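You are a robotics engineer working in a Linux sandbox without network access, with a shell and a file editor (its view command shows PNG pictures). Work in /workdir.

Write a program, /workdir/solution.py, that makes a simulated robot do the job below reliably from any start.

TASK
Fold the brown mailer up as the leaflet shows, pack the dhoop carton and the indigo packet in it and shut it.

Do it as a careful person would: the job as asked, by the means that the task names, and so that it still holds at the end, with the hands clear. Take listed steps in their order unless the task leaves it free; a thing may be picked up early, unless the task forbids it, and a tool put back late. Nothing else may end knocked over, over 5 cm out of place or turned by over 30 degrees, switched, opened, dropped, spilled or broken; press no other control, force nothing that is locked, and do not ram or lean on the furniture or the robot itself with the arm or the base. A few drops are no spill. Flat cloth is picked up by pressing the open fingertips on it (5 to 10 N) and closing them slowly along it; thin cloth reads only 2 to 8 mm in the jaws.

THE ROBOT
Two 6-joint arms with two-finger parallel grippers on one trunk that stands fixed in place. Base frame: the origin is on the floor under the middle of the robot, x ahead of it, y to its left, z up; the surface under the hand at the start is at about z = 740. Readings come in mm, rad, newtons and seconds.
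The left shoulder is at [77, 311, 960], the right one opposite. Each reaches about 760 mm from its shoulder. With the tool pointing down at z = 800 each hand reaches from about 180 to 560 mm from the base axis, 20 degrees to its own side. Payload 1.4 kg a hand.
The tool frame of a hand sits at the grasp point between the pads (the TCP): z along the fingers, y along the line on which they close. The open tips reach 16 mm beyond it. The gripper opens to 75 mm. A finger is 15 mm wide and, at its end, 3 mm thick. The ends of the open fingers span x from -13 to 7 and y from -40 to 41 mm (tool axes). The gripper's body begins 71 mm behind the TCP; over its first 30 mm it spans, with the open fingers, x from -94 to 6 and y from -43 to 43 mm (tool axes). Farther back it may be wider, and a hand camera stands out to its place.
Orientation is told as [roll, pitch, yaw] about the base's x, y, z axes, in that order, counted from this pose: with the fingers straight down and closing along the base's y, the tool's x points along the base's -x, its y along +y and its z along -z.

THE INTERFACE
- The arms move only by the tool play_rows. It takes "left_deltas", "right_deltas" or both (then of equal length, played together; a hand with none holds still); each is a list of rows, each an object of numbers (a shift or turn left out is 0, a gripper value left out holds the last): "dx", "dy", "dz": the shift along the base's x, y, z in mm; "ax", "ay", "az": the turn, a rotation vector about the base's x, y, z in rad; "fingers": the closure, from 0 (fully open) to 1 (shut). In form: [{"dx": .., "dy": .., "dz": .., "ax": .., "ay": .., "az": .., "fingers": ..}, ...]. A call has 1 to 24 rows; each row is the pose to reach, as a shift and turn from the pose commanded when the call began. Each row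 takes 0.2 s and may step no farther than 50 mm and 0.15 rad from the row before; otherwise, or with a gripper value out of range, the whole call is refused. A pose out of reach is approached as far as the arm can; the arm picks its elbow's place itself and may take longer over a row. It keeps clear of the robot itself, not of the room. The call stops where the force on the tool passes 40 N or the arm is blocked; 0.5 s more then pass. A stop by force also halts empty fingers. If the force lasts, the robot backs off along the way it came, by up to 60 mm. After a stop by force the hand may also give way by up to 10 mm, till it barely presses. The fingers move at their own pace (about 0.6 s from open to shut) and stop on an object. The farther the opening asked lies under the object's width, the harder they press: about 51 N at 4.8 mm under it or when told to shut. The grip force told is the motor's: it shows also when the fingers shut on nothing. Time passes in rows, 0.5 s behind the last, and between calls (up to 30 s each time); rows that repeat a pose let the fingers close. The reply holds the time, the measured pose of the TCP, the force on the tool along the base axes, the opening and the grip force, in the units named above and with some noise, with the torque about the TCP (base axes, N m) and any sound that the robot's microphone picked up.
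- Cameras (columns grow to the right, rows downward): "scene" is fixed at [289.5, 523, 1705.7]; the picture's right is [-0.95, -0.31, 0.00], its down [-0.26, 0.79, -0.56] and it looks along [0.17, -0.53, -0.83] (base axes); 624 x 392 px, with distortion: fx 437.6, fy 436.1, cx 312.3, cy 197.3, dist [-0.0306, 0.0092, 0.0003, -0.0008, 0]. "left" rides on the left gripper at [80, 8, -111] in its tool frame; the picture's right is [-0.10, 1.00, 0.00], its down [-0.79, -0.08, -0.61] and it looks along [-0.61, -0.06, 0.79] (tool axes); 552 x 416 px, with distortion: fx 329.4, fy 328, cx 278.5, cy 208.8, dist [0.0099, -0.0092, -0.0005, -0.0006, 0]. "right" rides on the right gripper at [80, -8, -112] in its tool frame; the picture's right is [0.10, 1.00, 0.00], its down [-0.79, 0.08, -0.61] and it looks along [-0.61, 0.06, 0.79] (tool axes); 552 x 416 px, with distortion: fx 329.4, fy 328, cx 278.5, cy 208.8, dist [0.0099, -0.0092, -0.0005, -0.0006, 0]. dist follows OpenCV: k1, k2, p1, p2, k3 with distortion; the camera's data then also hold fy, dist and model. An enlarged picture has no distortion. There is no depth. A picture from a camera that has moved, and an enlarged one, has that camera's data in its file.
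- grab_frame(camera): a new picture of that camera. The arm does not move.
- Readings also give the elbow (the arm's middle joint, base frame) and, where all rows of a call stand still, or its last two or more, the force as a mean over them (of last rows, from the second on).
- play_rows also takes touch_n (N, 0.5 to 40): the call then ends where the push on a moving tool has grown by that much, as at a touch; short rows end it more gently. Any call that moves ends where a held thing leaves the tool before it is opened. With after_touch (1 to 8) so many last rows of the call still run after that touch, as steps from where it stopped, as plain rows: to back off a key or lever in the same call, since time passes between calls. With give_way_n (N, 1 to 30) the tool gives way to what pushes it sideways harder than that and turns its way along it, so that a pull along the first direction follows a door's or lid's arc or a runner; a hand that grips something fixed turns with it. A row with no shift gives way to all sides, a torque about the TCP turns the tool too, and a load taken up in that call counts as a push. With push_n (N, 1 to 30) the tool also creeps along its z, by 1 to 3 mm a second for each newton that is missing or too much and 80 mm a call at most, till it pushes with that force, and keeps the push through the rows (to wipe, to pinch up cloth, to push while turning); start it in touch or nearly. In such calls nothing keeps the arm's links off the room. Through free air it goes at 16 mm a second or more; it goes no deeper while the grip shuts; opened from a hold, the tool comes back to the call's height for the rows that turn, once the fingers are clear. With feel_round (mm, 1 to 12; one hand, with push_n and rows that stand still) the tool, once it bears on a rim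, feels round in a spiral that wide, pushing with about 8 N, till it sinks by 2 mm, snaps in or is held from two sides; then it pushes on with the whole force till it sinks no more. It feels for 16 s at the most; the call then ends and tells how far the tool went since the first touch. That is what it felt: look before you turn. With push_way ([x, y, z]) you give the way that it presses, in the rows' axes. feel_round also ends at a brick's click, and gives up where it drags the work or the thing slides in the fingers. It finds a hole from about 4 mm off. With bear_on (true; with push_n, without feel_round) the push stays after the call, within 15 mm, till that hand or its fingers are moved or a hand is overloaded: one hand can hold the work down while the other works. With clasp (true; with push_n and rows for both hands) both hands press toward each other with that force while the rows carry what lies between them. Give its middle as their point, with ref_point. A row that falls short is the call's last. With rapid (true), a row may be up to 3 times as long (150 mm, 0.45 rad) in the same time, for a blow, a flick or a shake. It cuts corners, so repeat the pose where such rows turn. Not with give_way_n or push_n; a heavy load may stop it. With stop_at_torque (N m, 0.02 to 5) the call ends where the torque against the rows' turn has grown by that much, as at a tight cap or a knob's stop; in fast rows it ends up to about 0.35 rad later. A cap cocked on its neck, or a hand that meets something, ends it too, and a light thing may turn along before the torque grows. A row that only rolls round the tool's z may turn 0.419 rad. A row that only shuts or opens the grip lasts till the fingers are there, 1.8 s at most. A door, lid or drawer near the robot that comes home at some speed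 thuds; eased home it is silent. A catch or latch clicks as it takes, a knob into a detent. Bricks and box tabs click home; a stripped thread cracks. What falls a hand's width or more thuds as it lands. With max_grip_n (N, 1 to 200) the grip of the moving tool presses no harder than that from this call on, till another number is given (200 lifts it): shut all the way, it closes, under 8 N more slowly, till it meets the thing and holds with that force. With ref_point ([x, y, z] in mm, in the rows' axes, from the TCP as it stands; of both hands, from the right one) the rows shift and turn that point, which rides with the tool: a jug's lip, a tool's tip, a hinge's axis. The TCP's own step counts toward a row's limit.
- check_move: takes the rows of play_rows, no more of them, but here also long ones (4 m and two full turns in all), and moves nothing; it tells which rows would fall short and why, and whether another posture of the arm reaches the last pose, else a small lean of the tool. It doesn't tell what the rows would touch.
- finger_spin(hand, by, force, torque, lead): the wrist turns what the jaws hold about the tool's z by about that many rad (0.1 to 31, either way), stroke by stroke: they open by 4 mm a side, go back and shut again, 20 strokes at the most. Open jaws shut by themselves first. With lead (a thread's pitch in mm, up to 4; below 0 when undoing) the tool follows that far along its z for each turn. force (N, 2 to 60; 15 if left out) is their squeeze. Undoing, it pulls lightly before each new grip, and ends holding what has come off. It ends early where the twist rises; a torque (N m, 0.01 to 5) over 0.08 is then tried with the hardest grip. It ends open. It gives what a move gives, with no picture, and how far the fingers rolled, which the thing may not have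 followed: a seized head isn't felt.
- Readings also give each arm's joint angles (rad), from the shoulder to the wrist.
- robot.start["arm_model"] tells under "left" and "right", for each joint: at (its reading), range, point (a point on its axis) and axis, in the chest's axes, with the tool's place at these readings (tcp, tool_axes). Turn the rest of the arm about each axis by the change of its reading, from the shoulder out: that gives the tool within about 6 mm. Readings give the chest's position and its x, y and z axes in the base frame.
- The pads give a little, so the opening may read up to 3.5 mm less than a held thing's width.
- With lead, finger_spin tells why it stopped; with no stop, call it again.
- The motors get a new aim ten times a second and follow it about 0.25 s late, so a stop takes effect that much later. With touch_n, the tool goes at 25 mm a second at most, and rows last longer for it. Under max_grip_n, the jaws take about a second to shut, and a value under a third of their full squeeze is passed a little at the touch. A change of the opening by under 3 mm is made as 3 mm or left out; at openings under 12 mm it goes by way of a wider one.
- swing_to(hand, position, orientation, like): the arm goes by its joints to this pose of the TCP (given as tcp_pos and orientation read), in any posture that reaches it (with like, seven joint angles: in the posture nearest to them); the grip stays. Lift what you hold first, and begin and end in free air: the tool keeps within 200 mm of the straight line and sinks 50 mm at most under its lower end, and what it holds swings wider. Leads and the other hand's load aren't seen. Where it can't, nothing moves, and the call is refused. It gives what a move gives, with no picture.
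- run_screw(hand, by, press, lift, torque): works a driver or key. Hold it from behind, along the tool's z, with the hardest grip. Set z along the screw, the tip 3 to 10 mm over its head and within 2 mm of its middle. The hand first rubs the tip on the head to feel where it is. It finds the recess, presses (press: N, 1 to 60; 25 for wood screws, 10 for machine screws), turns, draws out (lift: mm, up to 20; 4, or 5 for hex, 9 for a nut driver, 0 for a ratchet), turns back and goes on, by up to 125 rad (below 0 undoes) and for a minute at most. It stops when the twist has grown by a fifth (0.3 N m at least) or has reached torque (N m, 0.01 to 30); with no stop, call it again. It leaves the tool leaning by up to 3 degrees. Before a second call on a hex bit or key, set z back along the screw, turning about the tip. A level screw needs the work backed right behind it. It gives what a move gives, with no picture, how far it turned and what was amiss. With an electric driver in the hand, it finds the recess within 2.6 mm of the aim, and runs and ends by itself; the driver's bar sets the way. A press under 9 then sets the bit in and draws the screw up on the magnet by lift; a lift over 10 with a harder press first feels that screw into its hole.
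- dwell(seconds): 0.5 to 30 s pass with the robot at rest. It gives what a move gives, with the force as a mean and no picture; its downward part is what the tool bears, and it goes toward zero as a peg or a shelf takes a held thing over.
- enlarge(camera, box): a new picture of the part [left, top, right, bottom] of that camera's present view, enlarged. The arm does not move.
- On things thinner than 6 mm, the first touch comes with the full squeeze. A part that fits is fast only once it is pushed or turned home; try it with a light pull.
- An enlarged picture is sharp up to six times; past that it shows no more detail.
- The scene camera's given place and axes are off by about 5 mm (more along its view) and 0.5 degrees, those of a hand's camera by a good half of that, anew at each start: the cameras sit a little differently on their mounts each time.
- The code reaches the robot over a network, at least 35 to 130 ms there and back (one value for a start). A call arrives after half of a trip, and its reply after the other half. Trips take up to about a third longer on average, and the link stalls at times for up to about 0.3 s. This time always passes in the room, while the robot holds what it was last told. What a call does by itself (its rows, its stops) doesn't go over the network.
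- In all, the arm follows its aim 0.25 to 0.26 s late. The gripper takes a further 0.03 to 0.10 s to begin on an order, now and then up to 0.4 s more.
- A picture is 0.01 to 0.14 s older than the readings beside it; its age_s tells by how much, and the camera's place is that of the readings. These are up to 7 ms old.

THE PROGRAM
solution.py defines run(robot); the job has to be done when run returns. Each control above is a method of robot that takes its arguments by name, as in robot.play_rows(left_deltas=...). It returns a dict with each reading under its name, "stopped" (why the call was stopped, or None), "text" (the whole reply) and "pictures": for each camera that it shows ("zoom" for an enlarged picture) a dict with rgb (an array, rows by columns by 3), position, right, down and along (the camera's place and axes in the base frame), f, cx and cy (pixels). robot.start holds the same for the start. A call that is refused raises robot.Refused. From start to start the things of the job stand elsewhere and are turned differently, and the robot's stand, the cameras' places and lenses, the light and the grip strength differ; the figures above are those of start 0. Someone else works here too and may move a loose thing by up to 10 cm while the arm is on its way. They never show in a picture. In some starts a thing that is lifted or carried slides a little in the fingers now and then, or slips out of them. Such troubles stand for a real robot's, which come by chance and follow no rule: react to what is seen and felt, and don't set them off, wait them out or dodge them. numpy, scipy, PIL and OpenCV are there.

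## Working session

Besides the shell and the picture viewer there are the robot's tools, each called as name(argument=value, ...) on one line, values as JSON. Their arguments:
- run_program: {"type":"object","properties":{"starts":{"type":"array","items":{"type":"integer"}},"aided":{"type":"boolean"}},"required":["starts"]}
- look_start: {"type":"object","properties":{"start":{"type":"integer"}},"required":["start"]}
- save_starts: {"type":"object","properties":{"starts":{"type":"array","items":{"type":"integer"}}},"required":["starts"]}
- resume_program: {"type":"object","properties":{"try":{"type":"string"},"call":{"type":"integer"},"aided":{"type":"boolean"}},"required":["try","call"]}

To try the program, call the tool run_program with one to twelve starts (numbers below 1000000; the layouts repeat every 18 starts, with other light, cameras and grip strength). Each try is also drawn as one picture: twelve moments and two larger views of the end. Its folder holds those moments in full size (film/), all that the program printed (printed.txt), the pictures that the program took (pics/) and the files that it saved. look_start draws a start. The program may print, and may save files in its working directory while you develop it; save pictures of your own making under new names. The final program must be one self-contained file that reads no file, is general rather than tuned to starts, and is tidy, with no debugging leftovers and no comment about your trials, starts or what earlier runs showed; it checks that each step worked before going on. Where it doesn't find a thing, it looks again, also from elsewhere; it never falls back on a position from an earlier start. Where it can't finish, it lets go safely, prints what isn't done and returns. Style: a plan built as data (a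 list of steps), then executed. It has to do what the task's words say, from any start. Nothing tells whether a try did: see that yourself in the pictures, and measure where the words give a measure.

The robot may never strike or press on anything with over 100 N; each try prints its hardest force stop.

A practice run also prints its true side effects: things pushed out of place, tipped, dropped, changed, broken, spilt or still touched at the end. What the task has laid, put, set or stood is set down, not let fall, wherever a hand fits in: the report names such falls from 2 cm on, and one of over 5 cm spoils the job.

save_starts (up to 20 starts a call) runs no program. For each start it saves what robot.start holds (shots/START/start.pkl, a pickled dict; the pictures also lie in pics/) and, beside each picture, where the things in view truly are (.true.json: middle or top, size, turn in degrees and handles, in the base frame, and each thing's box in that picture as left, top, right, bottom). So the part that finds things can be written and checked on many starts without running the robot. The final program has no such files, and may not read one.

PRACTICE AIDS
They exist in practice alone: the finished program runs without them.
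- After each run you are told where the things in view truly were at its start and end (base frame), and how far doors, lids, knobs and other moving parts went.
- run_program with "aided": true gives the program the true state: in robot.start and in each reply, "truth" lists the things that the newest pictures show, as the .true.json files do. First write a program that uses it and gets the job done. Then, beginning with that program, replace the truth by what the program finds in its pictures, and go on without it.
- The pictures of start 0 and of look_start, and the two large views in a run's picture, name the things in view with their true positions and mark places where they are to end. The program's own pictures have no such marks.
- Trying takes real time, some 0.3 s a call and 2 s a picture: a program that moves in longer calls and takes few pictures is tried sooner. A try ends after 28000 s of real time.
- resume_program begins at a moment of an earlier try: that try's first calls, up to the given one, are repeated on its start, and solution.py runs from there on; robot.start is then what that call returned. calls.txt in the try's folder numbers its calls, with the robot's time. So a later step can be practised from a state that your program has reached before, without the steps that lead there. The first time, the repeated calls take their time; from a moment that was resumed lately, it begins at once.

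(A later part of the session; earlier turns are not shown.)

```bash
cd /workdir && cat dev/seq.py dev/lib1.py
```

```text
T=15
def clasp(b,a):
    side_clasp(b,80); b.centre(); b.ang.update({'left wall top':0,'right wall top':0})
    b.do('g',**both(lambda h:[IW(a(li=36,ri=36),h,.55,T,back=50,r=42),IW(a(li=36,ri=36),h,.55,T,r=42)]),v=25,hold=1)
    b.do('g',**both(lambda h:[IW(a(),h,1,T,r=42)]))
    b.do('g',**both(lambda h:[IW(a(li=t,ri=t),h,1,T,(0,0,-2),r=42) for t in(52,68)]),hold=1)
    W=both(lambda h:IW(a(),h,1,T,r=42)); o,M=b.o,b.M
    for h in SG: b.o,b.M=o,M; keep(b,h,W[h])
    b.see('held',('scene',)); b.log({h:b.ang['hold'+h][0].round() for h in SG})
    b.o=A(340,0,740); b.M=Rz(0)
    b.do('m',**both(lambda h:[HD(a(),h)]),v=15,hold=1); b.see('moved',('scene',))
def pitch(b,a):
    P=lambda p,**k:a(pitch=p,B=p,du=-1.6*p,**k)
    b.do('u',**both(lambda h:[HD(P(p),h,1,(0,0,-3)) for p in np.linspace(0,68,8)]),hold=1); b.see('up',('left','scene')); b.r.dwell(seconds=10)
    b.do('u',**both(lambda h:[HD(a(pitch=56,B=56,du=-65),h,1,(0,0,-2)),HD(a(pitch=45,B=45,du=10),h,1,(0,0,-1))]),hold=1); b.see('45',('scene',))
def front(b,a):
    Q=lambda p,**k:a(pitch=p,B=max(p,30),du=10,**k); s_,c_=sc(36)
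    FW=lambda a,f,F=None,back=0,r=54,**k:FG(a,'F',-56.4-r,36,(c_,-s_),(0,1),f,F,back,**k)
    b.do('o',left=[IW(a(li=50),'left',1,T,r=42)]); b.do('o',left=[IW(a(li=48),'left',.45,T,r=42)],hold=1)
    b.do('f',left=[IW(a(),'left',.45,T,r=42,back=70),FW(a(li=40),.3,back=70,roll=0),FW(a(),.3)],hold=1); b.see('at front',('scene',))
    b.do('g',left=[FW(a(),1)])
    S=[Q(p,F=f) for p,f in((45,0),(34,22),(23,44),(12,66),(0,88))]
    b.do('h',left=[FW(s,1,(0,0,-2.5)) for s in S],right=[HD(s,'right',1,(0,0,-2)) for s in S],hold=1); b.see('88',('scene',))
    b.do('i',left=[FW(a(F=f),1,(0,0,-2.5)) for f in(105,125,141)],hold=1); b.see('141',('scene',))
    b.r.dwell(seconds=14)
    b.do('j',left=[FW(a(F=f),1,(0,0,-1)) for f in(120,100,84)]); b.do('j',left=[FW(a(),.5),FW(a(),.5),FW(a(),.5,back=70)],hold=1); b.see('rel',('left','scene'))
def WG(a,th,ps,f=1,F=None,back=0,p=0):
    s_,c_=sc(62); w=FG(a(B=th,L=ps-th+p,pitch=p),'lw',180,104+back,(-c_,-s_),(-1,0),f,F)
    if f<1 and ps<77: w['R']=Ry(ps-77)@w['R']
    return w
def back(b,a):
    PD=-38; B0=30
    b.do('x',right=[HD(a(du=40),'right')],v=12); b.see('moved',('scene',))
    W=lambda *x,**k:WG(a,*x,**k)
    b.do('p',left=[wp((0,220,220),ori('left',30,0,0,-40),.05)]*2,right=[HD(a(pitch=p),'right',1,(0,0,-1)) for p in(PD/2,PD)],hold=1)
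    b.do('w',left=[W(B0,B0-PD,.05,back=62,p=PD),W(B0,B0-PD,.05,p=PD)],hold=1); b.see('at wing',('left','scene'))
    b.do('g',left=[W(B0,B0-PD,p=PD)])
    S=((30,68,PD),(45,75,-26),(60,79,-13),(76,84,0))
    b.do('h',right=[HD(a(B=t,pitch=p),'right',1,(0,0,-1)) for t,ps,p in S],left=[W(t,ps,1,(0,0,-.5),p=p) for t,ps,p in S],hold=1); b.see('76',('left','scene'))
def over(b,a):
    W=lambda *x,**k:WG(a,*x,**k)
    b.do('o',right=[IW(a(ri=48),'right',1,T,r=42)]); b.do('o',right=[IW(a(),'right',.45,T,r=42)],hold=1); b.do('o',right=[IW(a(ri=44),'right',.45,T,r=42,back=60)])
    b.do('s',left=[W(t,ps,1,(0,0,-z)) for t,ps,z in((90,99,1.5),(105,113,2.5),(120,123,3))],hold=1); b.see('120',('left','scene'))
    V=lambda t,p,z:at(w:=W(t,p,1,(0,0,-z)),on(w['ang'],'back wall',121.5,70))
    b.do('t',left=[V(*x) for x in((132,130,5),(141,132,9))],hold=1,v=15); b.see('jam',('left','scene'))
    b.do('t',left=[V(*x) for x in((141,120,14),(141,105,15))],hold=1,v=15); b.see('105',('left','scene'))
    b.do('t',left=[V(*x) for x in((141,88,15),(141,70,15))],hold=1,v=15); b.see('70',('left','scene'))
    b.r.dwell(seconds=14)
    b.do('u',left=[V(*x) for x in((141,85,8),(120,75,3),(100,70,1),(90,70,0))],hold=1)
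    b.do('v',left=[W(90,70,0),W(90,70,0),W(90,70,0,back=62)],hold=1,v=20); b.see('rel',('left','scene'))
def hold(b,a,h):
    k=h[0]+'i'; b.do('H',**{h:[IW(a(**{k:38}),h,.55,5,back=70,r=42),IW(a(**{k:38}),h,.55,5,r=42)]},hold=1); b.do('H',**{h:[IW(a(),h,1,5,r=42)]}); b.do('H',**{h:[IW(a(**{k:50}),h,1,5,(0,0,-2),r=42)]})
def letgo(b,a,h):
    k=h[0]+'i'; b.do('L',**{h:[IW(a(**{k:40}),h,1,5,r=42)]}); b.do('L',**{h:[IW(a(),h,.55,5,r=42)]},hold=1); b.do('L',**{h:[IW(a(**{k:35}),h,.55,5,back=70,r=42),wp((0,230*SG[h],170),ori(h,25),.55,ref=(0,0,0))]})
def ears(b,a,h):
    s=SG[h]; k=h[0]; s2,c2=sc(35)
    BE=lambda e,f=1,back=0,w=85:FG(a(B=w,**{k+'be':e}),k+'be',56.4+47,126*s,(-c2,-s2*s),(0,s),f,None,back)
    b.do('a',**{h:[BE(0,.62,80,81),BE(0,.62,0,81)]},hold=1); b.see('at be',('scene',))
    b.do('a',**{h:[BE(0)]})
    b.do('b',**{h:[BE(e) for e in(20,40,60,80,100,120,146)]},hold=1); b.see('be',('scene',)); b.r.dwell(seconds=12)
    b.do('c',**{h:[BE(115),BE(88,w=82)]}); b.do('c',**{h:[BE(88,.6,w=80),BE(88,.6,w=80),BE(88,.6,70,80)]},hold=1); b.see('rel',(h,'scene'))
    FE=lambda e,f=1,back=0,w=85:FG(a(F=w,**{k+'fe':e}),k+'fe',-56.4-48,126*s,(1,0),(0,-s),f,None,back)
    b.do('d',**{h:[FE(12,.55,70,82),FE(12,.55,0,82)]},hold=1); b.do('d',**{h:[FE(12)]})
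    b.do('e',**{h:[FE(e) for e in(20,40,60,80,100,120,146)]},hold=1); b.see('fe',('scene',)); b.r.dwell(seconds=12)
    b.do('f',**{h:[FE(115),FE(88)]}); b.do('f',**{h:[FE(88,.6,w=82),FE(88,.6,w=82),FE(88,.6,70,82),wp((0,200*s,170),ori(h,25),.55,ref=(0,0,0))]},hold=1); b.see('rel',(h,'scene'))
def earsL(b,a):
    b.grab('scene'); b.centre(); b.ang.update({'du':0,'pitch':0,'back wall':80,'lid':-36,'front wall':82,'left inner wall':33})
    if b.dry: b.o=A(387,3,740)
    b.do('z',left=[wp((60,230,200),ori('left',40,0,0,-60),.6,ref=(0,0,0))]); hold(b,a,'right'); b.grab('scene'); b.centre(); ears(b,a,'left')
def earsR(b,a):
    hold(b,a,'left'); letgo(b,a,'right'); b.grab('scene'); b.centre(); ears(b,a,'right')
def SW(a,h,o,ab,f=1,Ft=0,Fa=0,back=0,tilt=12):
    k=h[0]; s,c=sc(o); return IW(a(**{k+'o':o,k+'t':0,k+'i':ab-o}),h,f,tilt,A(0,-SG[h]*(Ft*s+Fa*c),Ft*c-Fa*s),back,r=42)
def outer(b,a):
    hold(b,a,'right'); b.grab('scene'); b.centre()
    b.do('r',**both(lambda h:[SW(a,h,*x,tilt=5) for x in((4,65,1,0,1),(10,78,1,1,3),(25,82,1,2,3),(45,84,1,1.7,2),(68,86,1,1.5,2),(90,86,1,1.7,2))]),hold=1,v=15); b.see('outer',('left','scene')); b.r.dwell(seconds=8)
    b.do('s',**both(lambda h:[SW(a,h,70,84,1,.7,tilt=5),SW(a,h,52,80,tilt=5)])); b.do('s',**both(lambda h:[SW(a,h,52,80,.3,tilt=5)]),hold=1)
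    b.do('s',**both(lambda h:[SW(a,h,52,80,.3,back=55,tilt=5)]),hold=1); b.see('rel',('left','right','scene'))
def RL(a,h,o,t,i,lean,w,F=0,r=46,gap=0,u=-8,fwd=12,Fz=0):
    k=h[0]; s=SG[h]; g=a(**{k+'o':o,k+'t':t,k+'i':i}); R,_=frames(g)[h+' inner wall']
    return wp(on(g,h+' inner wall',u,s*(165.1+r),-gap),ori(h,lean,fwd),1-w/75,F*R[:,2]+A(0,0,-Fz),(0,-s*(w/2+1),16),g)
def RF(a,h,o,t,i,r,lean,w,F=0,d=0,gap=0):
    s,c=sc(d); return dict(RL(a,h,o,t,i,lean,w,0,r,gap),F=A(0,-SG[h]*s,-c)*F)
OTH={'left':'right','right':'left'}
def VC(a,h,z,f,Fz=0,u=1,**k): return wp((u,SG[h]*91.5,z),ori(h,0,22),f,(0,0,-Fz),(0,0,16),a(**k))
def press(b,a,h):
    b.grab('scene'); b.centre()
    b.do('p',**{h:[VC(a,h,110,.65,u=5),VC(a,h,70,.65,u=5),VC(a,h,18,.65,u=5)]},v=30,hold=1); b.see('in',(h,'scene'),[h])
    b.do('p',**{h:[VC(a,h,18,1,u=5)]},hold=6,opt=dict(max_grip_n=6)); b.see('clamp',(h,'scene'),[h]); b.log(b.last[h+'_width'],b.last[h+'_grip_force'])
    for z,F,u in((13,3,1),(10,5,-3),(8,6,-6)): b.do('q',**{h:[VC(a,h,z,1,F,u,F=90,B=90)]},v=5,hold=2); b.see('pressed',(h,'scene'),[h])
    b.do('p',**{h:[VC(a,h,9,1,4,-5)]},hold=3,opt=dict(max_grip_n=30)); b.see('firm',(h,'scene'),[h])
def rise(b,a,h):
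    b.do('r',**{h:[SW(a,h,*x,tilt=5) for x in((4,65,1,0,2),(10,78,1,0,4),(25,88,1,1,4),(45,95,1,1,3),(68,100,1,1.5,2),(90,105,1,1.7,4))]},hold=1,v=15); b.see('outer',('scene',),[h]); b.r.dwell(seconds=5)
    b.do('s',**{h:[SW(a,h,70,92,1,.7,tilt=5),SW(a,h,46,78,tilt=5)]}); b.do('s',**{h:[SW(a,h,46,78,.3,tilt=5)]},hold=1)
    b.do('s',**{h:[SW(a,h,46,78,.3,back=55,tilt=5)]},hold=1); b.see('rel',('scene',),[h])
def roll(b,a,h):
    b.do('a',**{h:[wp((-8,SG[h]*220,140),ori(h,30,12),.3),wp((-8,SG[h]*220,55),ori(h,35,12),.3),RF(a,h,40,0,32,12,35,52,gap=22),RF(a,h,42,0,32,10,35,52,gap=3)]},v=25)
    b.do('b',**{h:[RF(a,h,*x) for x in((60,0,29,10,35,52,.7,90),(75,0,29,10,35,52,1,80),(88,0,30,10,35,52,1.5,70))]},v=12,hold=1); b.see('o90',('scene',),[h])
    for x in((90,12,60,10,35,52,8,35),(90,20,60,10,35,52,12,30),(90,40,55,10,35,52,13,25),(90,65,50,10,35,52,12,18),(90,85,45,10,35,52,12,12)):
        b.do('c',**{h:[RF(a,h,*x)]},v=6,hold=1); b.see(str(x[1:4]),('scene',),[h])
    b.do('c',**{h:[RF(a,h,*x) for x in((90,60,40,10,35,52,3,35),(90,55,35,20,35,52,2,40),(90,55,40,30,35,50,2,30))]},v=6,hold=1); b.see('r30',('scene',),[h])
    for x in((90,65,55,34,28,40,2,0),(90,80,60,38,20,32,2,0),(90,88,70,42,12,24,2,0),(90,90,83,44,5,17,2,0)):
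        b.do('c',**{h:[RF(a,h,*x)]},v=6,hold=1); b.see(str(x[1:4]),('scene',),[h])
    b.do('e',**{h:[PN(h,0,26,1)]},v=6,hold=4,opt=dict(max_grip_n=200)); b.see('shut',('scene',),[h])
def PN(h,Fz,z,f,u=-8,fwd=12,lean=0): return wp((u,SG[h]*90,z),ori(h,lean,fwd),f,(0,0,-Fz))
def seat(b,a,h):
    b.grab('scene'); b.centre(); b.ang.update({h+' outer wall':90,h+' wall top':70,h+' inner wall':110})
    b.do('a',**{h:[PN(h,0,26,1-13/75)]},hold=2); b.see('13',('scene',),[h])
    b.do('a',**{h:[PN(h,0,32,1-13/75,25,45)]},v=10,w=.08,hold=2); b.see('tilted',(h,'scene'),[h])
    for z,F in((24,3),(20,8),(16,15),(13,22)): b.do('b',**{h:[at(PN(h,F,z,1-13/75,25,45),(-33,SG[h]*90,68))]},v=6,hold=2); b.see('palm',('scene',),[h])
    b.ang.update({h+' wall top':87,h+' inner wall':93})
    b.do('d',**{h:[PN(h,0,26,1-13/75,25,45),PN(h,0,36,1-13/75,10,30)]},v=15,hold=1); b.see('off',('scene',),[h])
def seatL(b,a): seat(b,a,'left')
def riseR(b,a):
    b.do('h',left=[PN('left',1,36,1,10,30)],hold=3,opt=dict(max_grip_n=30))
    h='right'; b.do('o',right=[VC(a,h,14,.7,u=3)],hold=2,opt=dict(max_grip_n=200)); b.do('o',right=[VC(a,h,70,.7,u=3),VC(a,h,110,.7,u=3)],v=25); b.see('out',('scene',)); b.centre()
    hold(b,a,h); rise(b,a,h)
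def rollR(b,a): b.grab('scene'); b.centre(); roll(b,a,'right')
def seatR(b,a): seat(b,a,'right')
def clear(b,a):
    b.do('o',**both(lambda h:[PN(h,0,36,.7,10,30)]),hold=2,opt=dict(max_grip_n=200))
    b.do('o',**both(lambda h:[PN(h,0,100,.7,0,30),wp((-20,SG[h]*200,190),ori(h,25,10),.5)]),v=25,hold=1); b.see('clear',('left','right','scene'))
def pressR(b,a): press(b,a,'right')
def riseL(b,a): b.grab('scene'); b.centre(); rise(b,a,'left')
def rollL(b,a): b.grab('scene'); b.centre(); roll(b,a,'left')
def LT(a,h,al,ps=None):
    g=dict(a)
    if ps is not None: g['lid']=ps-g['back wall']
    s,c=sc(al); return frames(g)['lid'][0]@tool((-c,-s*SG[h],0),(-1,0,0))
def LP(a,h,s,v,n): return on(a,'lid',121.5+s,SG[h]*v,1.5+n)
def LH(a,h,f,F=None,back=0,ps=None,al=76,s=68,v=84,n=0):
    T=LT(a,h,al,ps); return wp(LP(a,h,s,v,n)-back*T[:,2],T,f,F,(0,0,0),a)
def fingerA(a,T,P,w,F):
    Rl=frames(a)['lid'][0]; return wp(P,T,1-w/75,F,(0,np.sign(T[:,1]@Rl[:,2])*(w/2+1),16),a)
def WF(a,h,W,w,F=0,r=35,gap=0,al=74,s0=46):
    g=a(**{h[0]+'w':W}); s,c=sc(W); d=2.5+gap
    return fingerA(g,LT(g,h,al),LP(g,h,s0,82.2+r*c+d*s,r*s-d*c),w,F*frames(g)[h+' lid wing'][0][:,2])
def TF(a,h,W,w,F=0,r=35,gap=0,v=25,lean=48):
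    g=a(T=W); s,c=sc(W); d=2.5+gap; sl,cl=sc(lean); T=LT(g,h,lean)
    return fingerA(g,T,LP(g,h,109.3+r*c+d*s,v,r*s-d*c),w,F*frames(g)['tuck flap'][0][:,2])
def lidup(b,a):
    b.grab('scene'); b.centre(); b.ang.update({'back wall':89,'front wall':89,'lid':-40})
    if b.dry: b.o=A(389,5,740)
    h='right'
    b.do('a',right=[LH(a(L=-34),h,.2,back=72,ps=76),LH(a(L=-34),h,.2,ps=70)],hold=1); b.see('at',(h,'scene'),[h])
    b.do('b',right=[LH(a(L=-25),h,1)],hold=3); b.see('grip',('scene',),[h])
    b.do('c',right=[LH(a(L=L),h,1,(0,0,-1)) for L in(-15,-5,5)],hold=1); b.see('up',('scene',),[h])
def flap(b,a):
    h='left'; H=lambda w:at(LH(w['ang'],'right',1,A(0,0,-.5)-.6*w['F']),w['p'])
    b.do('a',left=[TF(a,h,0,55,r=50,v=150,gap=20),TF(a,h,0,55,gap=15)],hold=1); b.see('at',(h,'scene'))
    for P in(((0,55,1),(20,55,5),(45,55,5)),((70,55,5),(95,55,4),(120,52,4)),((140,38,3),(160,24,1))):
        W=[TF(a,h,*x) for x in P]; b.do('b',left=W,right=[H(w) for w in W],v=12,hold=1); b.see('s',('scene',))
    W=[TF(a,h,178,0,gap=1.5)]; b.do('c',left=W,right=[H(w) for w in W],hold=4); b.see('pinch',(h,'scene')); b.r.dwell(seconds=14)
    b.do('d',left=[TF(a,h,*x) for x in((150,40),(125,55),(100,60))]+[TF(a,h,100,60,gap=20),TF(a,h,100,60,gap=30,v=160)],v=15,hold=1); b.see('rel',(h,'scene'))
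def wing(b,a,h,H):
    b.do('a',**{h:[WF(a,h,0,55,r=80,gap=20),WF(a,h,0,55,gap=15)]},hold=1); b.see('at',(h,'scene'))
    for P in(((0,55,1),(20,55,3.5),(45,55,3.5)),((70,55,3),(95,55,3),(120,52,3)),((140,38,2),(160,24,1))):
        W=[WF(a,h,*x) for x in P]; b.do('b',**{h:W,OTH[h]:[at(H(w['ang'],-.6*w['F']),w['p']) for w in W]},v=12,hold=1); b.see('s',('scene',))
    b.do('c',**{h:[WP(a(**{h[0]+'w':178}),h)]},hold=4); b.see('pinch',(h,'scene'))
def WP(g,h,F=None,f=1,back=0): T=LT(g,h,74); return wp(LP(g,h,46,54,1.5)-back*T[:,2],T,f,F,ang=g)
def wingL(b,a):
    wing(b,a,'left',lambda g,F:LH(g,'right',1,F))
def wingR(b,a):
    b.do('z',right=[LH(a(),'right',.5)],hold=2); b.do('z',right=[LH(a(),'right',.5,back=90)]); b.see('free',('scene',))
    wing(b,a,'right',lambda g,F:WP(g,'left',F)); b.r.dwell(seconds=12)
    b.do('d',right=[WF(a,'right',*x) for x in((150,40),(125,55),(100,60))]+[WF(a,'right',100,60,gap=20),WF(a,'right',100,60,gap=70)],v=15,hold=1); b.see('rel',('right','scene'))
def GF(a,L,T,r,F,fwd,gap=0,v=25):
    g=a(L=L,T=T); s,c=sc(T); d=5+gap
    return wp(LP(g,'right',109.3+r*c+d*s,v,r*s-d*c),ori('right',25,fwd),1,F*frames(g)['tuck flap'][0][:,2],ang=g)
def shut(b,a):
    b.ang.update({'tuck flap':9,'right lid wing':103,'back wall':90}); b.grab('scene'); w=WP(a(),'left'); o,M=b.o,b.M; b.centre()
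    if not b.dry: b.log('pinch',b.M.T@(o+M@w['p']-b.o)-w['p'])
    b.o=A(440,-10,740); b.M=Rz(0)
    b.do('a',left=[WP(a(L=L),'left',(0,0,-2)) for L in(15,30)],right=[wp((0,-200,200),ori('right',40,10),1),wp((-20,-130,250),ori('right',25,15),1)],hold=1,v=25); b.see('30',('scene',))
    b.do('b',right=[GF(a,30,9,46,0,15,gap=25),GF(a,30,9,46,0,15,gap=6)],hold=1); b.see('at',('right','scene'))
    for P in(((30,15,46,4,15),(30,35,46,6.5,20)),((30,60,44,6,28),(30,85,42,5.5,36)),((30,105,40,5,42),(30,120,38,5,45)),((40,118,36,4,50),(50,118,34,4,55)),((58,116,32,4,58),(66,114,30,4,60))):
        W=[GF(a,*x) for x in P]; b.do('c',right=W,left=[at(WP(w['ang'],'left',A(0,0,-2)-.8*w['F']),w['p']) for w in W],v=12,hold=1); b.see('s',('scene',))
    b.see('in',('left','right'))
def home(b,a):
    TP=lambda L,F=0,gap=0,fwd=30:wp(LP(g:=a(L=L),'right',92,25,-2-gap),ori('right',15,fwd),1,(0,0,-F),ang=g)
    b.do('d',right=[GF(a,66,100,28,0,60,gap=15),GF(a,66,100,-25,0,45,gap=20),TP(66,0,20),TP(66,2)],left=[WP(a(),'left',(0,0,-2))]*4,v=15,hold=1); b.see('top',('scene',))
    b.do('e',left=[WP(a(),'left',f=.8)],hold=1); b.do('e',left=[WP(a(),'left',f=.8,back=70),wp((0,220,150),ori('left',50,20),.8)],v=12,hold=1); b.see('out',('left','scene'))
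    for L,F in((75,3),(82,4),(88,5),(90,10),(90,20)): b.do('f',right=[TP(L,F)],v=6,hold=1); b.see('p',('scene',),['right'])
    b.do('g',right=[TP(90,0,5),TP(90,0,80)],v=20,hold=5); b.see('off',('left','right','scene')); b.r.dwell(seconds=20); b.see('later',('scene',))
def run(robot): drive(robot,[clasp,pitch,front,back,over,earsL,earsR,pressR,riseL,rollL,seatL,riseR,rollR,seatR,clear,lidup,flap,wingL,wingR,shut,home,end])
SG={'left':1,'right':-1}
SHORT={'front wall':'F','back wall':'B','lid':'L','tuck flap':'T'}
for _n in SG:
    for _k,_s in(('front ear','fe'),('back ear','be'),('lid wing','w'),('outer wall','o'),('wall top','t'),('inner wall','i')): SHORT[_n+' '+_k]=_n[0]+_s
def ori(h,lean=0,fwd=0,yaw=0,spin=0):
    """left-hand convention, mirrored for the right: spin about the tool, lean to its own side, fingers tilted forward, yaw"""
    s=SG[h]; return Rz(s*yaw)@Ry(-fwd)@Rx(-s*lean)@Rz(s*spin)@R0
def wp(p,R,f=None,F=None,ref=(0,0,16),ang=None): return dict(p=np.array(p,float),R=R,f=f,F=F,ref=np.array(ref,float),ang=ang)
class XBot(TBot):
    def __init__(s,robot,start,o,yaw,ang={}):
        s.r=robot; s.dry=type(robot).__name__=='Fake'; s.last=robot.start; s.n=0; s.truth={}; s.ang=dict(ang)
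        m=pickle.loads(ARM[start]); s.kin={h:Kin(m[h],A(0,0,960.2)) for h in SG}
        if 'left_tcp_pos' not in s.last: s.last=robot.dwell(seconds=.5)
        s.cmd={h:s.read(h) for h in SG}; s.setup(start,o,yaw); s.ref=dict(s.ref)
    def do(s,tag,v=40,w=.13,hold=0,opt={},**paths):
        out={h:[] for h in paths}
        for k in range(len(list(paths.values())[0])):
            W={}; a0=dict(s.ang)
            for h,P in paths.items():
                x=P[k]; s.ref[h]=x['ref']; out[h].append(s.conv(h,x['p'],x['R'],x['F'])+(x['f'],)); s.ang.update({n:v for n,v in (x['ang'] or {}).items() if a0.get(n) is not v})
                W[h]=(x['p']-x['R']@x['ref'],x['R'],x['f'])
            if s.dry: s.r.way(s,'%s%d'%(tag,k),W,s.ang)
        return s.go(v=v,w=w,hold=hold,opt=opt,**out)
    def see(s,t,cams=('left',),hands=SG):
        s.truth={k:v for k,v in s.truth.items() if k=='brown mailer'}
        for c in cams: s.grab(c)
        m=s.truth['brown mailer']; T={k.strip('{}'):v for k,v in s.truth.items()}
        s.log(t,*[x for h in hands for x in(h[0],s.tip(h).round().astype(int),'e',(s.M.T@(s.read(h)[0]-s.cmd[h][0])).round().astype(int),'F',(s.M.T@s.force(h)).round().astype(int),'w%.0f'%s.last[h+'_width'])],'box',s.M.T@(np.array(m['centre'])-s.o),m['yaw'],m['tilt'],' '.join('%s=%.0f'%(SHORT[n],T[n]['now']) for n in SHORT if n in T and abs(T[n]['now'])>.7))
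    def centre(s):
        if s.dry: return
        m=s.truth['brown mailer']; s.o=A(*m['centre'][:2],740); s.M=Rz(m['yaw']+90)
def side_clasp(b,th,N=9,u=0,v=8):
    def P(h,v,z,a,Fv=0,Fz=0,ang=None): return wp((u,v*SG[h],z),ori(h,a),0,(0,-Fv*SG[h],Fz),(0,38*SG[h],16),ang)
    v0,L=161,65.5; e=v0+L
    b.do('ca',**{h:[P(h,e+14,100,15),P(h,e+14,8,15)] for h in SG})
    b.do('cb',**{h:[P(h,e+12,0,15,0,-4),P(h,e,0,15,2,-4),P(h,e,0,15,N,-4)] for h in SG},hold=1,v=8); b.see('clasped')
    def Q(h,d):
        t=np.radians(d); g=np.radians(d-min(d/2,20))
        return P(h,v0+L*np.cos(t),L*np.sin(t),15+d*.2,N*np.cos(g),-N*np.sin(g),{h+' wall top':d/2,h+' inner wall':d/2})
    b.do('cc',**{h:[Q(h,d) for d in np.linspace(0,th,8)[1:]] for h in SG},hold=1,v=v*2); b.see('up')
    t=np.radians(th)
    b.do('cd',**{h:[P(h,v0+L*np.cos(t),L*np.sin(t),25),P(h,e+15,L*np.sin(t)+5,25,ang={h+' wall top':th/2-22,h+' inner wall':th/2-22}),P(h,e+30,120,25)] for h in SG},v=20); b.see('off',('left','right'))
def chain(b,h): return {n:b.truth[k]['now'] for n in(h+' outer wall',h+' wall top',h+' inner wall') for k in(n,'{%s}'%n) if k in b.truth}
def G(h,f,ph=0,tilt=0,F=None,u=0,th=75,r=30,dz=0,du=0):
    t=np.radians(th); p=A(u,SG[h]*(165+r*np.cos(t)),1.5+r*np.sin(t)); R=ori(h,90-th)@Ry(-tilt)
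    c=A(-56.4*np.sign(ph),0,1.5); T=Ry(-ph)
    return wp(c+T@(p-c)+A(du,0,dz),T@R,f,F)
def both(fn): return {h:fn(h) for h in SG}
LONG={v:k for k,v in SHORT.items()}
def ang_(b,**k):
    a=dict(b.ang); a.update({LONG.get(n,n):x for n,x in k.items()}); return a
def FG(a,panel,u,v,d,xs,f,F=None,back=0,roll=0,ref=(0,0,0),lift=0):
    """face grip: tool z along d, tool x toward xs, both in the flat blank's axes; roll about tool x"""
    R,t=frames(a)[LONG.get(panel,panel)]; T=R@tool((*d,0),(*xs,0))@Rx(roll)
    return wp(R@A(u,v,1.5+lift)+t-back*T[:,2],T,f,F,ref,a)
def sc(d): return np.sin(np.radians(d)),np.cos(np.radians(d))
def IW(a,h,f,tilt=0,F=None,back=0,r=30,u=0,roll=0):
    s,c=sc(tilt); return FG(a,h+' inner wall',u,SG[h]*(165.1+r),(s,-c*SG[h]),(-1,0),f,F,back,roll)
class Count:
    def __init__(s,r,n): s.r=r; s.calls=n; s.start=r.start
    def __getattr__(s,k):
        f=getattr(s.r,k)
        if k=='way': return f
        def g(*a,**kw): s.calls+=1; return f(*a,**kw)
        return g
def drive(robot,phases,stop=None):
    dry=type(robot).__name__=='Fake'; r=Count(robot,STATE['calls'] if STATE else 0)
    if dry and STATE: robot.place(STATE['cmd'])
    b=XBot(r,START,*{5:((393,37),-84),7:((373,-28),-92)}[START]); b.dry=dry; marks={}; on_=not STATE
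    if STATE:
        for k in('cmd','o','M','ang','qq','ref'): setattr(b,k,STATE[k])
    for f in phases:
        n=f.__name__; on_=on_ or n==STATE['name']
        if not on_: continue
        marks[n]=pickle.loads(pickle.dumps(dict(name=n,calls=r.calls,**{k:getattr(b,k) for k in('cmd','o','M','ang','qq','ref')}))); pickle.dump(marks,open('state.pkl','wb'))
        if n==stop: return
        b.log('==',n)
        if dry: print('==',n)
        f(b,lambda **k:ang_(b,**k))
def end(b,a): pass
def keep(b,h,w):
    """remember waypoint w as a hold in the floor's frame, the blank being measured now"""
    b.grab('scene'); o,M=b.o,b.M; b.centre(); du=A(w['ang'].get('du',0),0,0)*b.dry
    b.ang['hold'+h]=(b.M.T@(o+M@w['p']-b.o)-du,b.M.T@M@w['R']); b.ang['du']=0
    if b.dry: b.o=b.o+b.M@du
def HD(a,h,f=1,F=None,back=0):
    R,t=frames(a)['floor']; p,T=a['hold'+h]; T=R@T
    return wp(R@p+t-back*T[:,2],T,f,F,(0,0,0),a)
def at(w,P):
    """the same pose, with the force acting at the point P"""
    tcp=w['p']-w['R']@w['ref']; return dict(w,p=np.array(P,float),ref=w['R'].T@(P-tcp))
```

```bash
cd /workdir && cat dev/lib0.py dev/box.py dev/dry.py dev/geo.py mk lg; sed -n 1,60p dev/fitcol.py
```

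```text
import numpy as np, cv2, pickle, time
from scipy.spatial.transform import Rotation as Rot
R0=np.diag([-1.,1.,-1.])
def rv(v): return Rot.from_rotvec(v).as_matrix()
def logR(R): return Rot.from_matrix(R).as_rotvec()
def from_rpy(o): return Rot.from_euler('xyz',o).as_matrix()@R0
def to_rpy(R): return Rot.from_matrix(R@R0).as_euler('xyz')
def Rz(d): return rv([0,0,np.radians(d)])
def Ry(d): return rv([0,np.radians(d),0])
def Rx(d): return rv([np.radians(d),0,0])
A=lambda *a:np.array(a,float)
class Kin:
    def __init__(s,m,chest):
        idx=[0,1,3,4,5,6]; s.idx=idx
        s.at=np.array(m['at'])[idx]; s.rng=np.array(m['range'])[idx]
        s.pt=np.array(m['point'])[idx]+chest; s.ax=np.array(m['axis'])[idx]; s.ax/=np.linalg.norm(s.ax,axis=1)[:,None]
        s.tcp=np.array(m['tcp'])+chest; s.R=Rot.from_matrix(np.array(m['tool_axes']).T).as_matrix()
    def chain(s,q):
        R=np.eye(3); t=np.zeros(3); P=[];X=[];F=[]
        for i in range(6):
            P.append(R@s.pt[i]+t); X.append(R@s.ax[i])
            Ri=cv2.Rodrigues(s.ax[i]*(q[i]-s.at[i]))[0]
            t=R@(s.pt[i]-Ri@s.pt[i])+t; R=R@Ri; F.append((R,t))
        return R@s.tcp+t,R@s.R,np.array(P),np.array(X),F
    def fk(s,q): return s.chain(q)[:2]
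    def jac(s,q):
        p,R,P,X,_=s.chain(q)
        return p,R,np.vstack([np.cross(X,p-P).T,X.T])
    def ik(s,p,R,q=None,n=60):
        q=np.array(s.at if q is None else q,float); W=np.array([1,1,1,200,200,200.])
        for _ in range(n):
            pp,RR,J=s.jac(q); e=np.r_[p-pp,cv2.Rodrigues(R@RR.T)[0].ravel()]*W
            if np.abs(e).max()<0.02: break
            J=J*W[:,None]; d=np.linalg.solve(J.T@J+25*np.eye(6),J.T@e); d*=min(1,0.4/np.abs(d).max())
            q=np.clip(q+d,s.rng[:,0],s.rng[:,1])
        return q,float(np.linalg.norm(e))
def project(c,P):
    d=np.asarray(P,float)-c['position']; z=d@c['along']; x=d@c['right']/z; y=d@c['down']/z
    if 'dist' in c:
        k1,k2,p1,p2,k3=c['dist']; r=x*x+y*y; g=1+r*(k1+r*(k2+r*k3))
        x,y=x*g+2*p1*x*y+p2*(r+2*x*x),y*g+p1*(r+2*y*y)+2*p2*x*y
    return np.stack([x*c['f']+c['cx'],y*c.get('fy',c['f'])+c['cy']],-1),z
class Bot:
    def __init__(s,robot,state=None):
        s.r=robot; s.last=robot.start; s.lines=[]; s.n=0
        s.cmd={h:s.read(h) for h in ('left','right')}
        s.truth={}
        s.note(robot.start)
        if 'arm_model' in robot.start:
            s.kin={h:Kin(robot.start['arm_model'][h],np.array(robot.start['chest position'])) for h in s.cmd}
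    def note(s,r):
        if 'left_tcp_pos' in r: s.last=r
        for t in r.get('truth',[]): s.truth[t['name'].replace('brown mailer ','')]=t
        return r
    def log(s,*a):
        t=' '.join(str(np.round(x,1).tolist()) if isinstance(x,(np.ndarray,float,np.floating)) else str(x) for x in a)
        open('log.txt','a').write(t+'\n')
    def read(s,h): return np.array(s.last[h+'_tcp_pos']),from_rpy(s.last[h+'_orientation'])
    def q(s,h): return np.array(s.last[h+'_joint angles'])[[0,1,3,4,5,6]]
    def force(s,h): return np.array(s.last.get(h+'_mean force',s.last[h+'_ft_force']))
    def go(s,v=40,w=0.13,hold=0,opt={},**paths):
        """paths: hand=[(p,R[,fingers]),...], all of equal length"""
        H=list(paths); rows={h:[] for h in H}; cur={h:s.cmd[h] for h in H}
        for k in range(len(paths[H[0]])):
            n=1
            for h in H:
                p,R=paths[h][k][:2]
                n=max(n,int(np.ceil(np.linalg.norm(p-cur[h][0])/v)),int(np.ceil(np.linalg.norm(logR(R@cur[h][1].T))/w)))
            for h in H:
                p,R=paths[h][k][:2]; f=paths[h][k][2] if len(paths[h][k])>2 else None
                d=logR(R@cur[h][1].T)
                for i in range(1,n+1): rows[h].append((cur[h][0]+(p-cur[h][0])*i/n,rv(d*i/n)@cur[h][1],f))
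                cur[h]=(p,R)
        for h in H: rows[h]+=[rows[h][-1]]*hold
        for a in range(0,len(rows[H[0]]),24):
            kw={}
            for h in H:
                L=[]
                for p,R,f in rows[h][a:a+24]:
                    d=p-s.cmd[h][0]; e=logR(R@s.cmd[h][1].T)
                    r=dict(zip(('dx','dy','dz','ax','ay','az'),map(float,np.r_[d,e])))
                    if f is not None: r['fingers']=float(f)
                    L.append(r)
                kw[h+'_deltas']=L
            r=s.note(s.r.play_rows(**kw,**opt)); s.n+=1
            if r['stopped']:
                s.log('STOP',r['stopped'])
                for h in s.cmd: s.cmd[h]=s.read(h)
                if 'left the tool' in r['stopped']:
                    k=a+int(r['stopped'].split()[3])
                    return s.go(v=v,w=w,opt=opt,**{h:rows[h][k-1:] for h in H})
                raise RuntimeError(r['stopped'])
            for h in H: s.cmd[h]=rows[h][a:a+24][-1][:2]
            extra=[l for l in r['text'].split('\n') if not l.startswith(('clock','left_','right_','chest','left joints','right joints','stops so far'))]
            if extra: s.log('  >>',' | '.join(extra)[:300])
            for h in H:
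                if h+' hand out of reach' in r['text']: raise RuntimeError('out of reach')
        return r
    def grab(s,c):
        r=s.note(s.r.grab_frame(camera=c)); return r['pictures'][c]
    def zoom(s,c,box):
        r=s.note(s.r.enlarge(camera=c,box=[float(b) for b in box])); return r['pictures']['zoom']
    def zoom_at(s,P,half,name=None):
        c=s.r.start['pictures']['scene'] if not hasattr(s,'scene') else s.scene
        (x,y),z=project(c,P); w=half*c['f']/z
        p=s.zoom('scene',[max(0,x-w*1.3),max(0,y-w*.8),min(623,x+w*1.3),min(391,y+w*.8)])
        if name: cv2.imwrite(name+'.png',p['rgb'][...,::-1])
        return p
OFF={5:{'left':[0.03,-0.16,0.16,0.9,0.99,0.94],'right':[1.44,-0.85,0.63,-2.02,1.9,-1.57]},
     7:{'left':[-1.05,0.41,0.38,0.7,-2.,-0.06],'right':[0.36,-0.69,1.21,-2.17,-0.26,-0.43]}}
class TBot(Bot):
    """true-pose control of the finger tip in the mailer's frame"""
    def setup(s,start,o,yaw):
        s.off={h:np.radians(OFF[start][h]) for h in s.cmd}; s.o=A(*o,740); s.M=Rz(yaw+90); s.qq={h:s.q(h) for h in s.cmd}
    ref={'left':A(0,0,16),'right':A(0,0,16)}
    KJ=A(70,80,80,11,9,5)
    def conv(s,h,p,R,F=None):
        R=s.M@R; P=s.o+s.M@np.array(p,float)-R@s.ref[h]
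        p0,R_=s.kin[h].fk(s.qq[h]); d=logR(R@R_.T); n=1+int(np.linalg.norm(d)/.3); q=s.qq[h]
        for i in range(1,n+1): q,e=s.kin[h].ik(p0+(P-p0)*i/n,rv(d*i/n)@R_,q)
        s.qq[h]=q
        if e>1: s.log('IK',h,e,np.array(p,float),np.degrees(q))
        if F is not None:
            F=s.M@np.array(F,float); J=s.kin[h].jac(q)[2]
            q=q+J.T@np.r_[F,np.cross(R@s.ref[h],F)]/1000/s.KJ
        return s.kin[h].fk(q-s.off[h])
    def mv(s,v=40,w=.13,hold=0,opt={},**paths):
        return s.go(v=v,w=w,hold=hold,opt=opt,**{h:[s.conv(h,*x[:2],*x[3:4])+tuple(x[2:3]) for x in P] for h,P in paths.items()})
    def tip(s,h):
        q,_=s.kin[h].ik(*s.read(h),s.q(h)); p,R=s.kin[h].fk(q+s.off[h]); return s.M.T@(p+R@s.ref[h]-s.o)
    def ori(s,h):
        q,_=s.kin[h].ik(*s.read(h),s.q(h)); return s.M.T@s.kin[h].fk(q+s.off[h])[1]
    def recentre(s,c='left'):
        s.grab(c); m=s.truth['brown mailer']; s.o=A(*m['centre'][:2],740); s.M=Rz(m['yaw']+90)
    def W(s,*p): return s.o+s.M@A(*p)
    def st(s,tag,*names):
        m=s.truth['brown mailer']
        s.log(tag,'t',s.last['clock'],*[x for h in s.cmd for x in(h[0],s.tip(h),s.M.T@s.force(h))],'| box',s.M.T@(np.array(m['centre'])-s.o),m['yaw'],m['tilt'],{n:s.truth[n]['now'] for n in names if n in s.truth})
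def tool(z,x):
    z=np.array(z,float); z/=np.linalg.norm(z); x=np.array(x,float); x=x-z*(x@z); x/=np.linalg.norm(x)
    return np.array([x,np.cross(z,x),z]).T

def spat(d,el,xs):
    """tool pointing along the level direction d, el degrees below level; x toward side xs"""
    e=np.radians(el); return tool((d[0]*np.cos(e),d[1]*np.cos(e),-np.sin(e)),xs)
def lowtip(R,w): return A(0,-np.sign(R[2,1])*(w/2+1),16)
def _m(half): return half+[(u,-v) for u,v in half[::-1] if v]
PANELS={'floor':(None,None,None,_m([(-56.4,93.3),(56.4,93.3)])),
 'front wall':('floor',(-56.4,0),(-1,0),_m([(-111,0),(-113,6),(-117,9.5),(-121.4,10.5),(-121.4,90),(-56.4,90)])),
 'back wall':('floor',(56.4,0),(1,0),_m([(56.4,90),(121.5,90)])),
 'lid':('back wall',(121.5,0),(1,0),_m([(121.5,82.2),(230.8,82.2)])),
 'tuck flap':('lid',(230.8,0),(1,0),_m([(230.8,77),(266,77),(274.5,75.3),(281.5,70.6),(286.3,63.5),(288,55)]))}
for _n,_s in(('left',1),('right',-1)):
    for _k,_p,_v,_P in(('front ear','front wall',90,[(-119.4,90),(-117.5,117),(-103.5,141.5),(-63,141.5),(-59.3,137.5),(-59.3,90)]),
        ('back ear','back wall',90,[(119.4,90),(117.5,117),(103.5,141.5),(63,141.5),(59.3,137.5),(59.3,90)]),
        ('lid wing','lid',82.2,[(123.5,82.2),(125,91),(129,101),(135.5,110),(144,118.5),(155,127.5),(169.5,137.5),(203.5,137.5),(222.8,82.2)]),
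        ('outer wall','floor',93.3,[(-57.5,93.3),(-57.5,158.4),(57.5,158.4),(57.5,93.3)]),
        ('wall top',_n+' outer wall',158.4,[(-53.3,158.4),(-53.1,165.1),(53.1,165.1),(53.3,158.4)]),
        ('inner wall',_n+' wall top',165.1,[(-53.1,165.1),(-50.5,226.5),(50.5,226.5),(53.1,165.1)])):
        PANELS[_n+' '+_k]=(_p,(0,_s*_v),(0,_s),[(u,_s*v) for u,v in _P])
def frames(ang):
    R=cv2.Rodrigues(A(0,np.radians(ang.get('pitch',0.)),0))[0]; c=A(56.4*np.sign(ang.get('pitch',1.)),0,1.5)
    F={'floor':(R,c-R@c+A(ang.get('du',0),ang.get('dv',0),ang.get('dz',0)))}
    for n,(par,h,d,_) in PANELS.items():
        if par:
            R=cv2.Rodrigues(A(d[1],-d[0],0)*np.radians(ang.get(n,0.)))[0]; h=A(*h,1.5); Rp,tp=F[par]
            F[n]=(Rp@R,Rp@(h-R@h)+tp)
    return F
def on(ang,n,u,v,z=0.):
    R,t=frames(ang)[n]; return R@A(u,v,z)+t
import sys,os,json; sys.path.insert(0,'/workdir/dev')
from geo import *
n=sys.argv[1]; st=pickle.load(open(f'/workdir/shots/{n}/start.pkl','rb')); st['truth']=json.load(open(f'/workdir/shots/{n}/pics/000_scene.true.json'))['things']
show=sys.argv[2:]; ims=[]
class Fake:
    Refused=Exception; dry=True
    def __init__(s):
        s.start=st; s.r=dict(st); s.K={h:Kin(st['arm_model'][h],A(0,0,960.2)) for h in('left','right')}; s.q={h:s.K[h].at for h in s.K}; s.n=0; s.w={h:75 for h in s.K}; s.T={}; s.tag=''
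    def way(s,b,tag,W,ang):
        """W: hand -> (p,R,fingers) true tool pose in the box frame"""
        s.tag=tag
        for h,(p,R,f) in W.items():
            if f is not None: s.w[h]=75*(1-f)
            s.T[h]=(p,R,s.w[h])
        msg=[]
        for h in s.T:
            c=[x for x in clear(*s.T[h],ang) if x[0]<4][:2]
            if c: msg.append(h[0]+' '+', '.join('%s/%s %.0f'%(g,n,d) for d,g,n in c))
        if len(s.T)==2:
            from scipy.spatial import cKDTree
            P=[cl(w)[0]@R.T+p for p,R,w in s.T.values()]; d=cKDTree(P[0]).query(P[1])[0].min()
            if d<25: msg.append('hands %.0f'%d)
        if msg: print(' ',tag,' | '.join(msg))
        if tag in show: ims.append(draw(list(s.T.values()),ang)); cv2.putText(ims[-1],tag,(5,15),0,.5,(0,0,0))
    def play_rows(s,**k):
        s.n+=1; H=[h for h in s.K if h+'_deltas' in k]; base={h:(np.array(s.r[h+'_tcp_pos']),from_rpy(s.r[h+'_orientation'])) for h in H}; s.r=dict(s.r); w=[1e9,0,1e9,1e9,None,None]
        for i in range(len(k[H[0]+'_deltas'])):
            for h in H:
                d=k[h+'_deltas'][i]; p=base[h][0]+[d.get(x,0) for x in('dx','dy','dz')]; R=rv([d.get(x,0) for x in('ax','ay','az')])@base[h][1]
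                s.q[h],e=s.K[h].ik(p,R,s.q[h]); w[1]=max(w[1],e); s.r[h+'_tcp_pos']=p; s.r[h+'_orientation']=to_rpy(R); s.r[h+'_joint angles']=np.insert(s.q[h],2,0)
                m=np.degrees(np.minimum(s.q[h]-s.K[h].rng[:,0],s.K[h].rng[:,1]-s.q[h]))
                if m.min()<w[3]: w[3]=m.min(); w[5]=h[0]+'j%d'%(m.argmin()+1)
            (a,ra,ga),(c,rc,gc)=[spheres(s.K[h],s.q[h]) for h in s.K]; D=np.linalg.norm(a[:,None]-c[None],axis=2)-ra[:,None]-rc[None]
            if D.min()<w[0]: w[0]=D.min(); i,j=np.unravel_index(D.argmin(),D.shape); w[4]=(int(ga[i]),int(gc[j]))
            for a,r in((a,ra),(c,rc)):
                d=np.stack([a[:,0]-164,np.maximum(a[:,2]-862,781-a[:,2])],1); w[2]=min(w[2],(np.linalg.norm(np.maximum(d,0),axis=1)+np.minimum(d.max(1),0)-r).min())
        if w[0]<15 or w[1]>1 or w[2]<8 or w[3]<3: print('call',s.n,s.tag,'arms %.0f ik %.0f body %.0f lim %.0f'%tuple(w[:4]),*w[4:])
        return s.r
    def place(s,cmd):
        for h,(p,R) in cmd.items():
            s.r[h+'_tcp_pos']=p; s.r[h+'_orientation']=to_rpy(R)
            az=np.arctan2(p[1]-(300 if h=='left' else -300),p[0]-60); s.q[h]=s.K[h].ik(p,R,A(az,1.2,1.2,.8,0,0))[0]; s.r[h+'_joint angles']=np.insert(s.q[h],2,0)
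    def dwell(s,**k): s.n+=1; return s.r
    def grab_frame(s,camera): s.n+=1; return {'pictures':st['pictures'],'truth':st['truth']}
    def enlarge(s,camera,box): s.n+=1; return {'pictures':{'zoom':st['pictures'][camera]}}
os.makedirs('/tmp/dry',exist_ok=True); os.chdir('/tmp/dry'); open('log.txt','w')
g={}; exec(open('/workdir/solution.py').read(),g); f=Fake(); g['run'](f); print('calls',f.n); os.system('grep IK log.txt | head -5')
if ims: cv2.imwrite('/tmp/a.png',np.vstack(ims))
import sys; sys.path.insert(0,'/workdir/dev')
from lib0 import *
exec(open('/workdir/dev/box.py').read())
from fitcol import spheres
ZS=[16,8,0,-10,-20,-30,-40,-47,-54]; XL=np.interp(ZS,[-54,-50,-40,-20,0,16],[-94,-80,-60,-39,-21,-6]); TH=np.interp(ZS,[-54,-47,-40,-20,-10,0,16],[30,29,25,14,9.5,6,2])
def cloud(w):
    P=[];G=[]
    for s in(1,-1):
        for z,xl,th in zip(ZS,XL,TH):
            for x in np.linspace(xl,6,max(2,int((6-xl)/8))):
                for y in np.linspace(0,th,2+int(th/12)): P.append((x,s*(w/2+y),z)); G.append(('tip' if z>=0 else 'fing')+'+-'[s<0])
    def box(x0,x1,y0,y1,z0,z1,g,st=11):
        for x in np.linspace(x0,x1,2+int((x1-x0)/st)):
            for y in np.linspace(y0,y1,2+int((y1-y0)/st)):
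                for z in(z0,z1): P.append((x,y,z)); G.append(g)
    box(-94,6,-30-w/2,30+w/2,-68,-58,'plate'); box(-90,2,-45,45,-88,-70,'body'); box(67,93,-20,20,-130,-106,'cam'); box(-15,70,-10,10,-125,-116,'stalk')
    for z in range(-100,-200,-15):
        for a in np.arange(12)*np.pi/6: P.append((-44.6+31*np.cos(a),31*np.sin(a),z)); G.append('motor')
    return np.array(P),np.array(G)
_c={}
def cl(w):
    w=round(w/5)*5
    if w not in _c: _c[w]=cloud(w)
    return _c[w]
def pdist(P,poly):
    a=np.array(poly,float); b=np.roll(a,-1,0); d=b-a; q=P[:,None,:2]-a[None]
    t=np.clip((q*d).sum(2)/(d*d).sum(1),0,1); e=np.linalg.norm(q-t[...,None]*d,axis=2).min(1)
    c=((a[:,1]>P[:,1:2])!=(b[:,1]>P[:,1:2]))&(P[:,:1]<a[:,0]+(P[:,1:2]-a[:,1])*d[:,0]/np.where(d[:,1]==0,1e-9,d[:,1]))
    e[c.sum(1)%2==1]=0
    return e,P[:,2]-1.5
def clear(p,R,w,ang,skip=('tip',)):
    """least distance of the gripper (box frame) from each panel: list of (d,part,panel)"""
    P,G=cl(w); k=np.array([not g.startswith(skip) for g in G]); P=P[k]@R.T+p; G=G[k]; out=[]
    for n,(Rn,t) in frames(ang).items():
        e,z=pdist((P-t)@Rn,PANELS[n][3]); d=np.hypot(e,z)-1.5
        if w<5 and abs(Rn[:,2]@R[:,1])>.95 and abs((p-t)@Rn[:,2]-1.5)<3: d[np.char.startswith(G,'fing')]=99
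        i=d.argmin(); out.append((d[i],G[i],n))
    i=P[:,2].argmin(); out.append((P[i,2],G[i],'table'))
    return sorted(out)
def draw(items,ang,views=((-60,25),(0,0),(-90,0)),sc=1.1,size=(420,420)):
    ims=[]
    for az,el in views:
        a,e=np.radians([az,el]); f=A(np.cos(a)*np.cos(e),np.sin(a)*np.cos(e),-np.sin(e)); r=np.cross(f,A(0,0,1)) if el<89 else A(0,-1,0); r/=np.linalg.norm(r); d=np.cross(f,r)
        im=np.full((size[1],size[0],3),255,np.uint8); pr=lambda P:np.round(np.stack([(P-A(20,0,100))@r,(P-A(20,0,100))@d],-1)*sc+A(*size)/2).astype(np.int32)
        for n,(R,t) in frames(ang).items(): cv2.polylines(im,[pr(np.c_[PANELS[n][3],np.full(len(PANELS[n][3]),1.5)]@R.T+t)],True,(40,90,160),1,cv2.LINE_AA)
        for (p,R,w),c in zip(items,((200,0,0),(0,150,0))):
            for x in pr(cl(w)[0]@R.T+p): cv2.circle(im,tuple(map(int,x)),1,c,-1)
        ims.append(im)
    return np.hstack(ims)
#!/bin/bash
cd /workdir; e=$1; shift; S="STATE=None"
if [[ $1 == runs/* ]]; then S=$(python3 -c "
import pickle,sys,glob
d,n='$1'.split(':'); d=glob.glob(d+'*')[0]; m=pickle.load(open(d+'/state.pkl','rb')); s=dict(m.get(n,m.get('end')),name=n); print('resume',d,s['calls'],file=sys.stderr); print('STATE=pickle.loads(%r)'%pickle.dumps(s))"); shift; fi
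(cat dev/lib0.py dev/arm.py dev/box.py dev/lib1.py; echo "$S; START=${START:-5}"; cat dev/$e.py) > solution.py; python3 dev/dry.py ${START:-5} "$@"
#!/bin/bash
d=$(ls -d /workdir/runs/* | tail -1); echo $d; cat $d/log.txt; tail -1 $d/calls.txt | cut -c1-60
import sys,re; sys.path.insert(0,'dev')
from lib0 import *
from scipy.optimize import least_squares
np.set_printoptions(suppress=True,linewidth=200,precision=1)
def first(t,key):
    m=re.search(r'\(row (\d+): ([^;]*); short by ([\d.]+)',t)
    return (int(m[1]),float(m[3])) if m and key in m[2] else None
def spheres(k,q):
    p,R,P,X,F=k.chain(q); T=lambda *a:p+R@A(*a)
    ax=X[4]; w=T(-44.6,0,-166)   # j5 axis meets the tool axis
    ax=ax*np.sign((P[4]-w)@ax)
    G=[([T(0,0,10),T(-4,0,-2)],7),([T(-12,0,-22),T(-30,0,-30)],15),([T(-20,0,-55),T(-45,0,-55),T(-70,0,-60)],24),
       ([T(x,y,-76) for x in(-10,-45,-80) for y in(-28,0,28)],16),([T(-44.6,0,z) for z in(-100,-125,-150,-175)],31),
       ([T(80,0,-118)],16),([T(x,0,-120) for x in(0,20,40,60)],6),([w+ax*45,w+ax*65],32),
       ([P[3],(P[3]+w+ax*55)/2+ax*20],38),([P[3]+(P[2]-P[3])*t for t in(.15,.3,.45,.6,.8)],36)]
    return np.array([c for g,r in G for c in g]),np.array([r for g,r in G for c in g],float),np.array([i for i,(g,r) in enumerate(G) for c in g])
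if __name__=='__main__':
    o,m,q0=pickle.load(open('dev/probe_arm.pkl','rb')); K={h:Kin(m[h],A(0,0,960.2)) for h in m}; D=[]
    for L,qr,t in o:
        f=first(t,'other arm')
        if not f or f[0]<2: continue
        p,R=L[f[0]-1]; q,e=K['left'].ik(p+A(0,min(f[1],14),0),R,q0['left'])
        if e>1: continue
        a,ra,ga=spheres(K['left'],q); c,rc,gc=spheres(K['right'],qr); D.append(np.linalg.norm(a[:,None]-c[None],axis=2)-ra[:,None]-rc[None])
    D=np.array(D); print(len(D),len(o)); mn=D.reshape(len(D),-1); print('raw',np.percentile(mn.min(1),[2,10,25,50,75,90,98]))
    i=mn.argmin(1); A_,B_=ga[i//len(ga)],ga[i%len(ga)]
    for g in range(10): s=(A_==g)|(B_==g); print(g,s.sum(),np.percentile(mn.min(1)[s],[10,50,90]) if s.any() else '')
    r=least_squares(lambda x:np.r_[(D-x[ga][:,None]-x[ga][None]).reshape(len(D),-1).min(1),(x-5)*.5],np.zeros(10),loss='soft_l1',f_scale=4); print(r.x,np.percentile(r.fun[:-10],[2,10,25,50,75,90,98]))
    o,m,q0=pickle.load(open('dev/probe_body.pkl','rb')); k=Kin(m['left'],A(0,0,960.2)); out=[]
    for P,t in o[300:]:
        f=first(t,'body')
        if not f or f[0]<2: continue
        p,R=P['left'][f[0]-1]; q,e=k.ik(p+A(min(f[1],11),0,0),R,q0['left']); a,ra,ga=spheres(k,q); out.append((a,ra))
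    def sd(x,a,ra):
        d=np.stack([a[:,0]-x[0],np.maximum(a[:,2]-x[2],x[1]-a[:,2])],1); return (np.linalg.norm(np.maximum(d,0),axis=1)+np.minimum(d.max(1),0)-ra).min()
    r=least_squares(lambda x:[sd(x,*s) for s in out],[150,880,920],loss='soft_l1',f_scale=3); print(len(out),r.x,np.percentile(r.fun,[2,10,25,50,75,90,98]))
```

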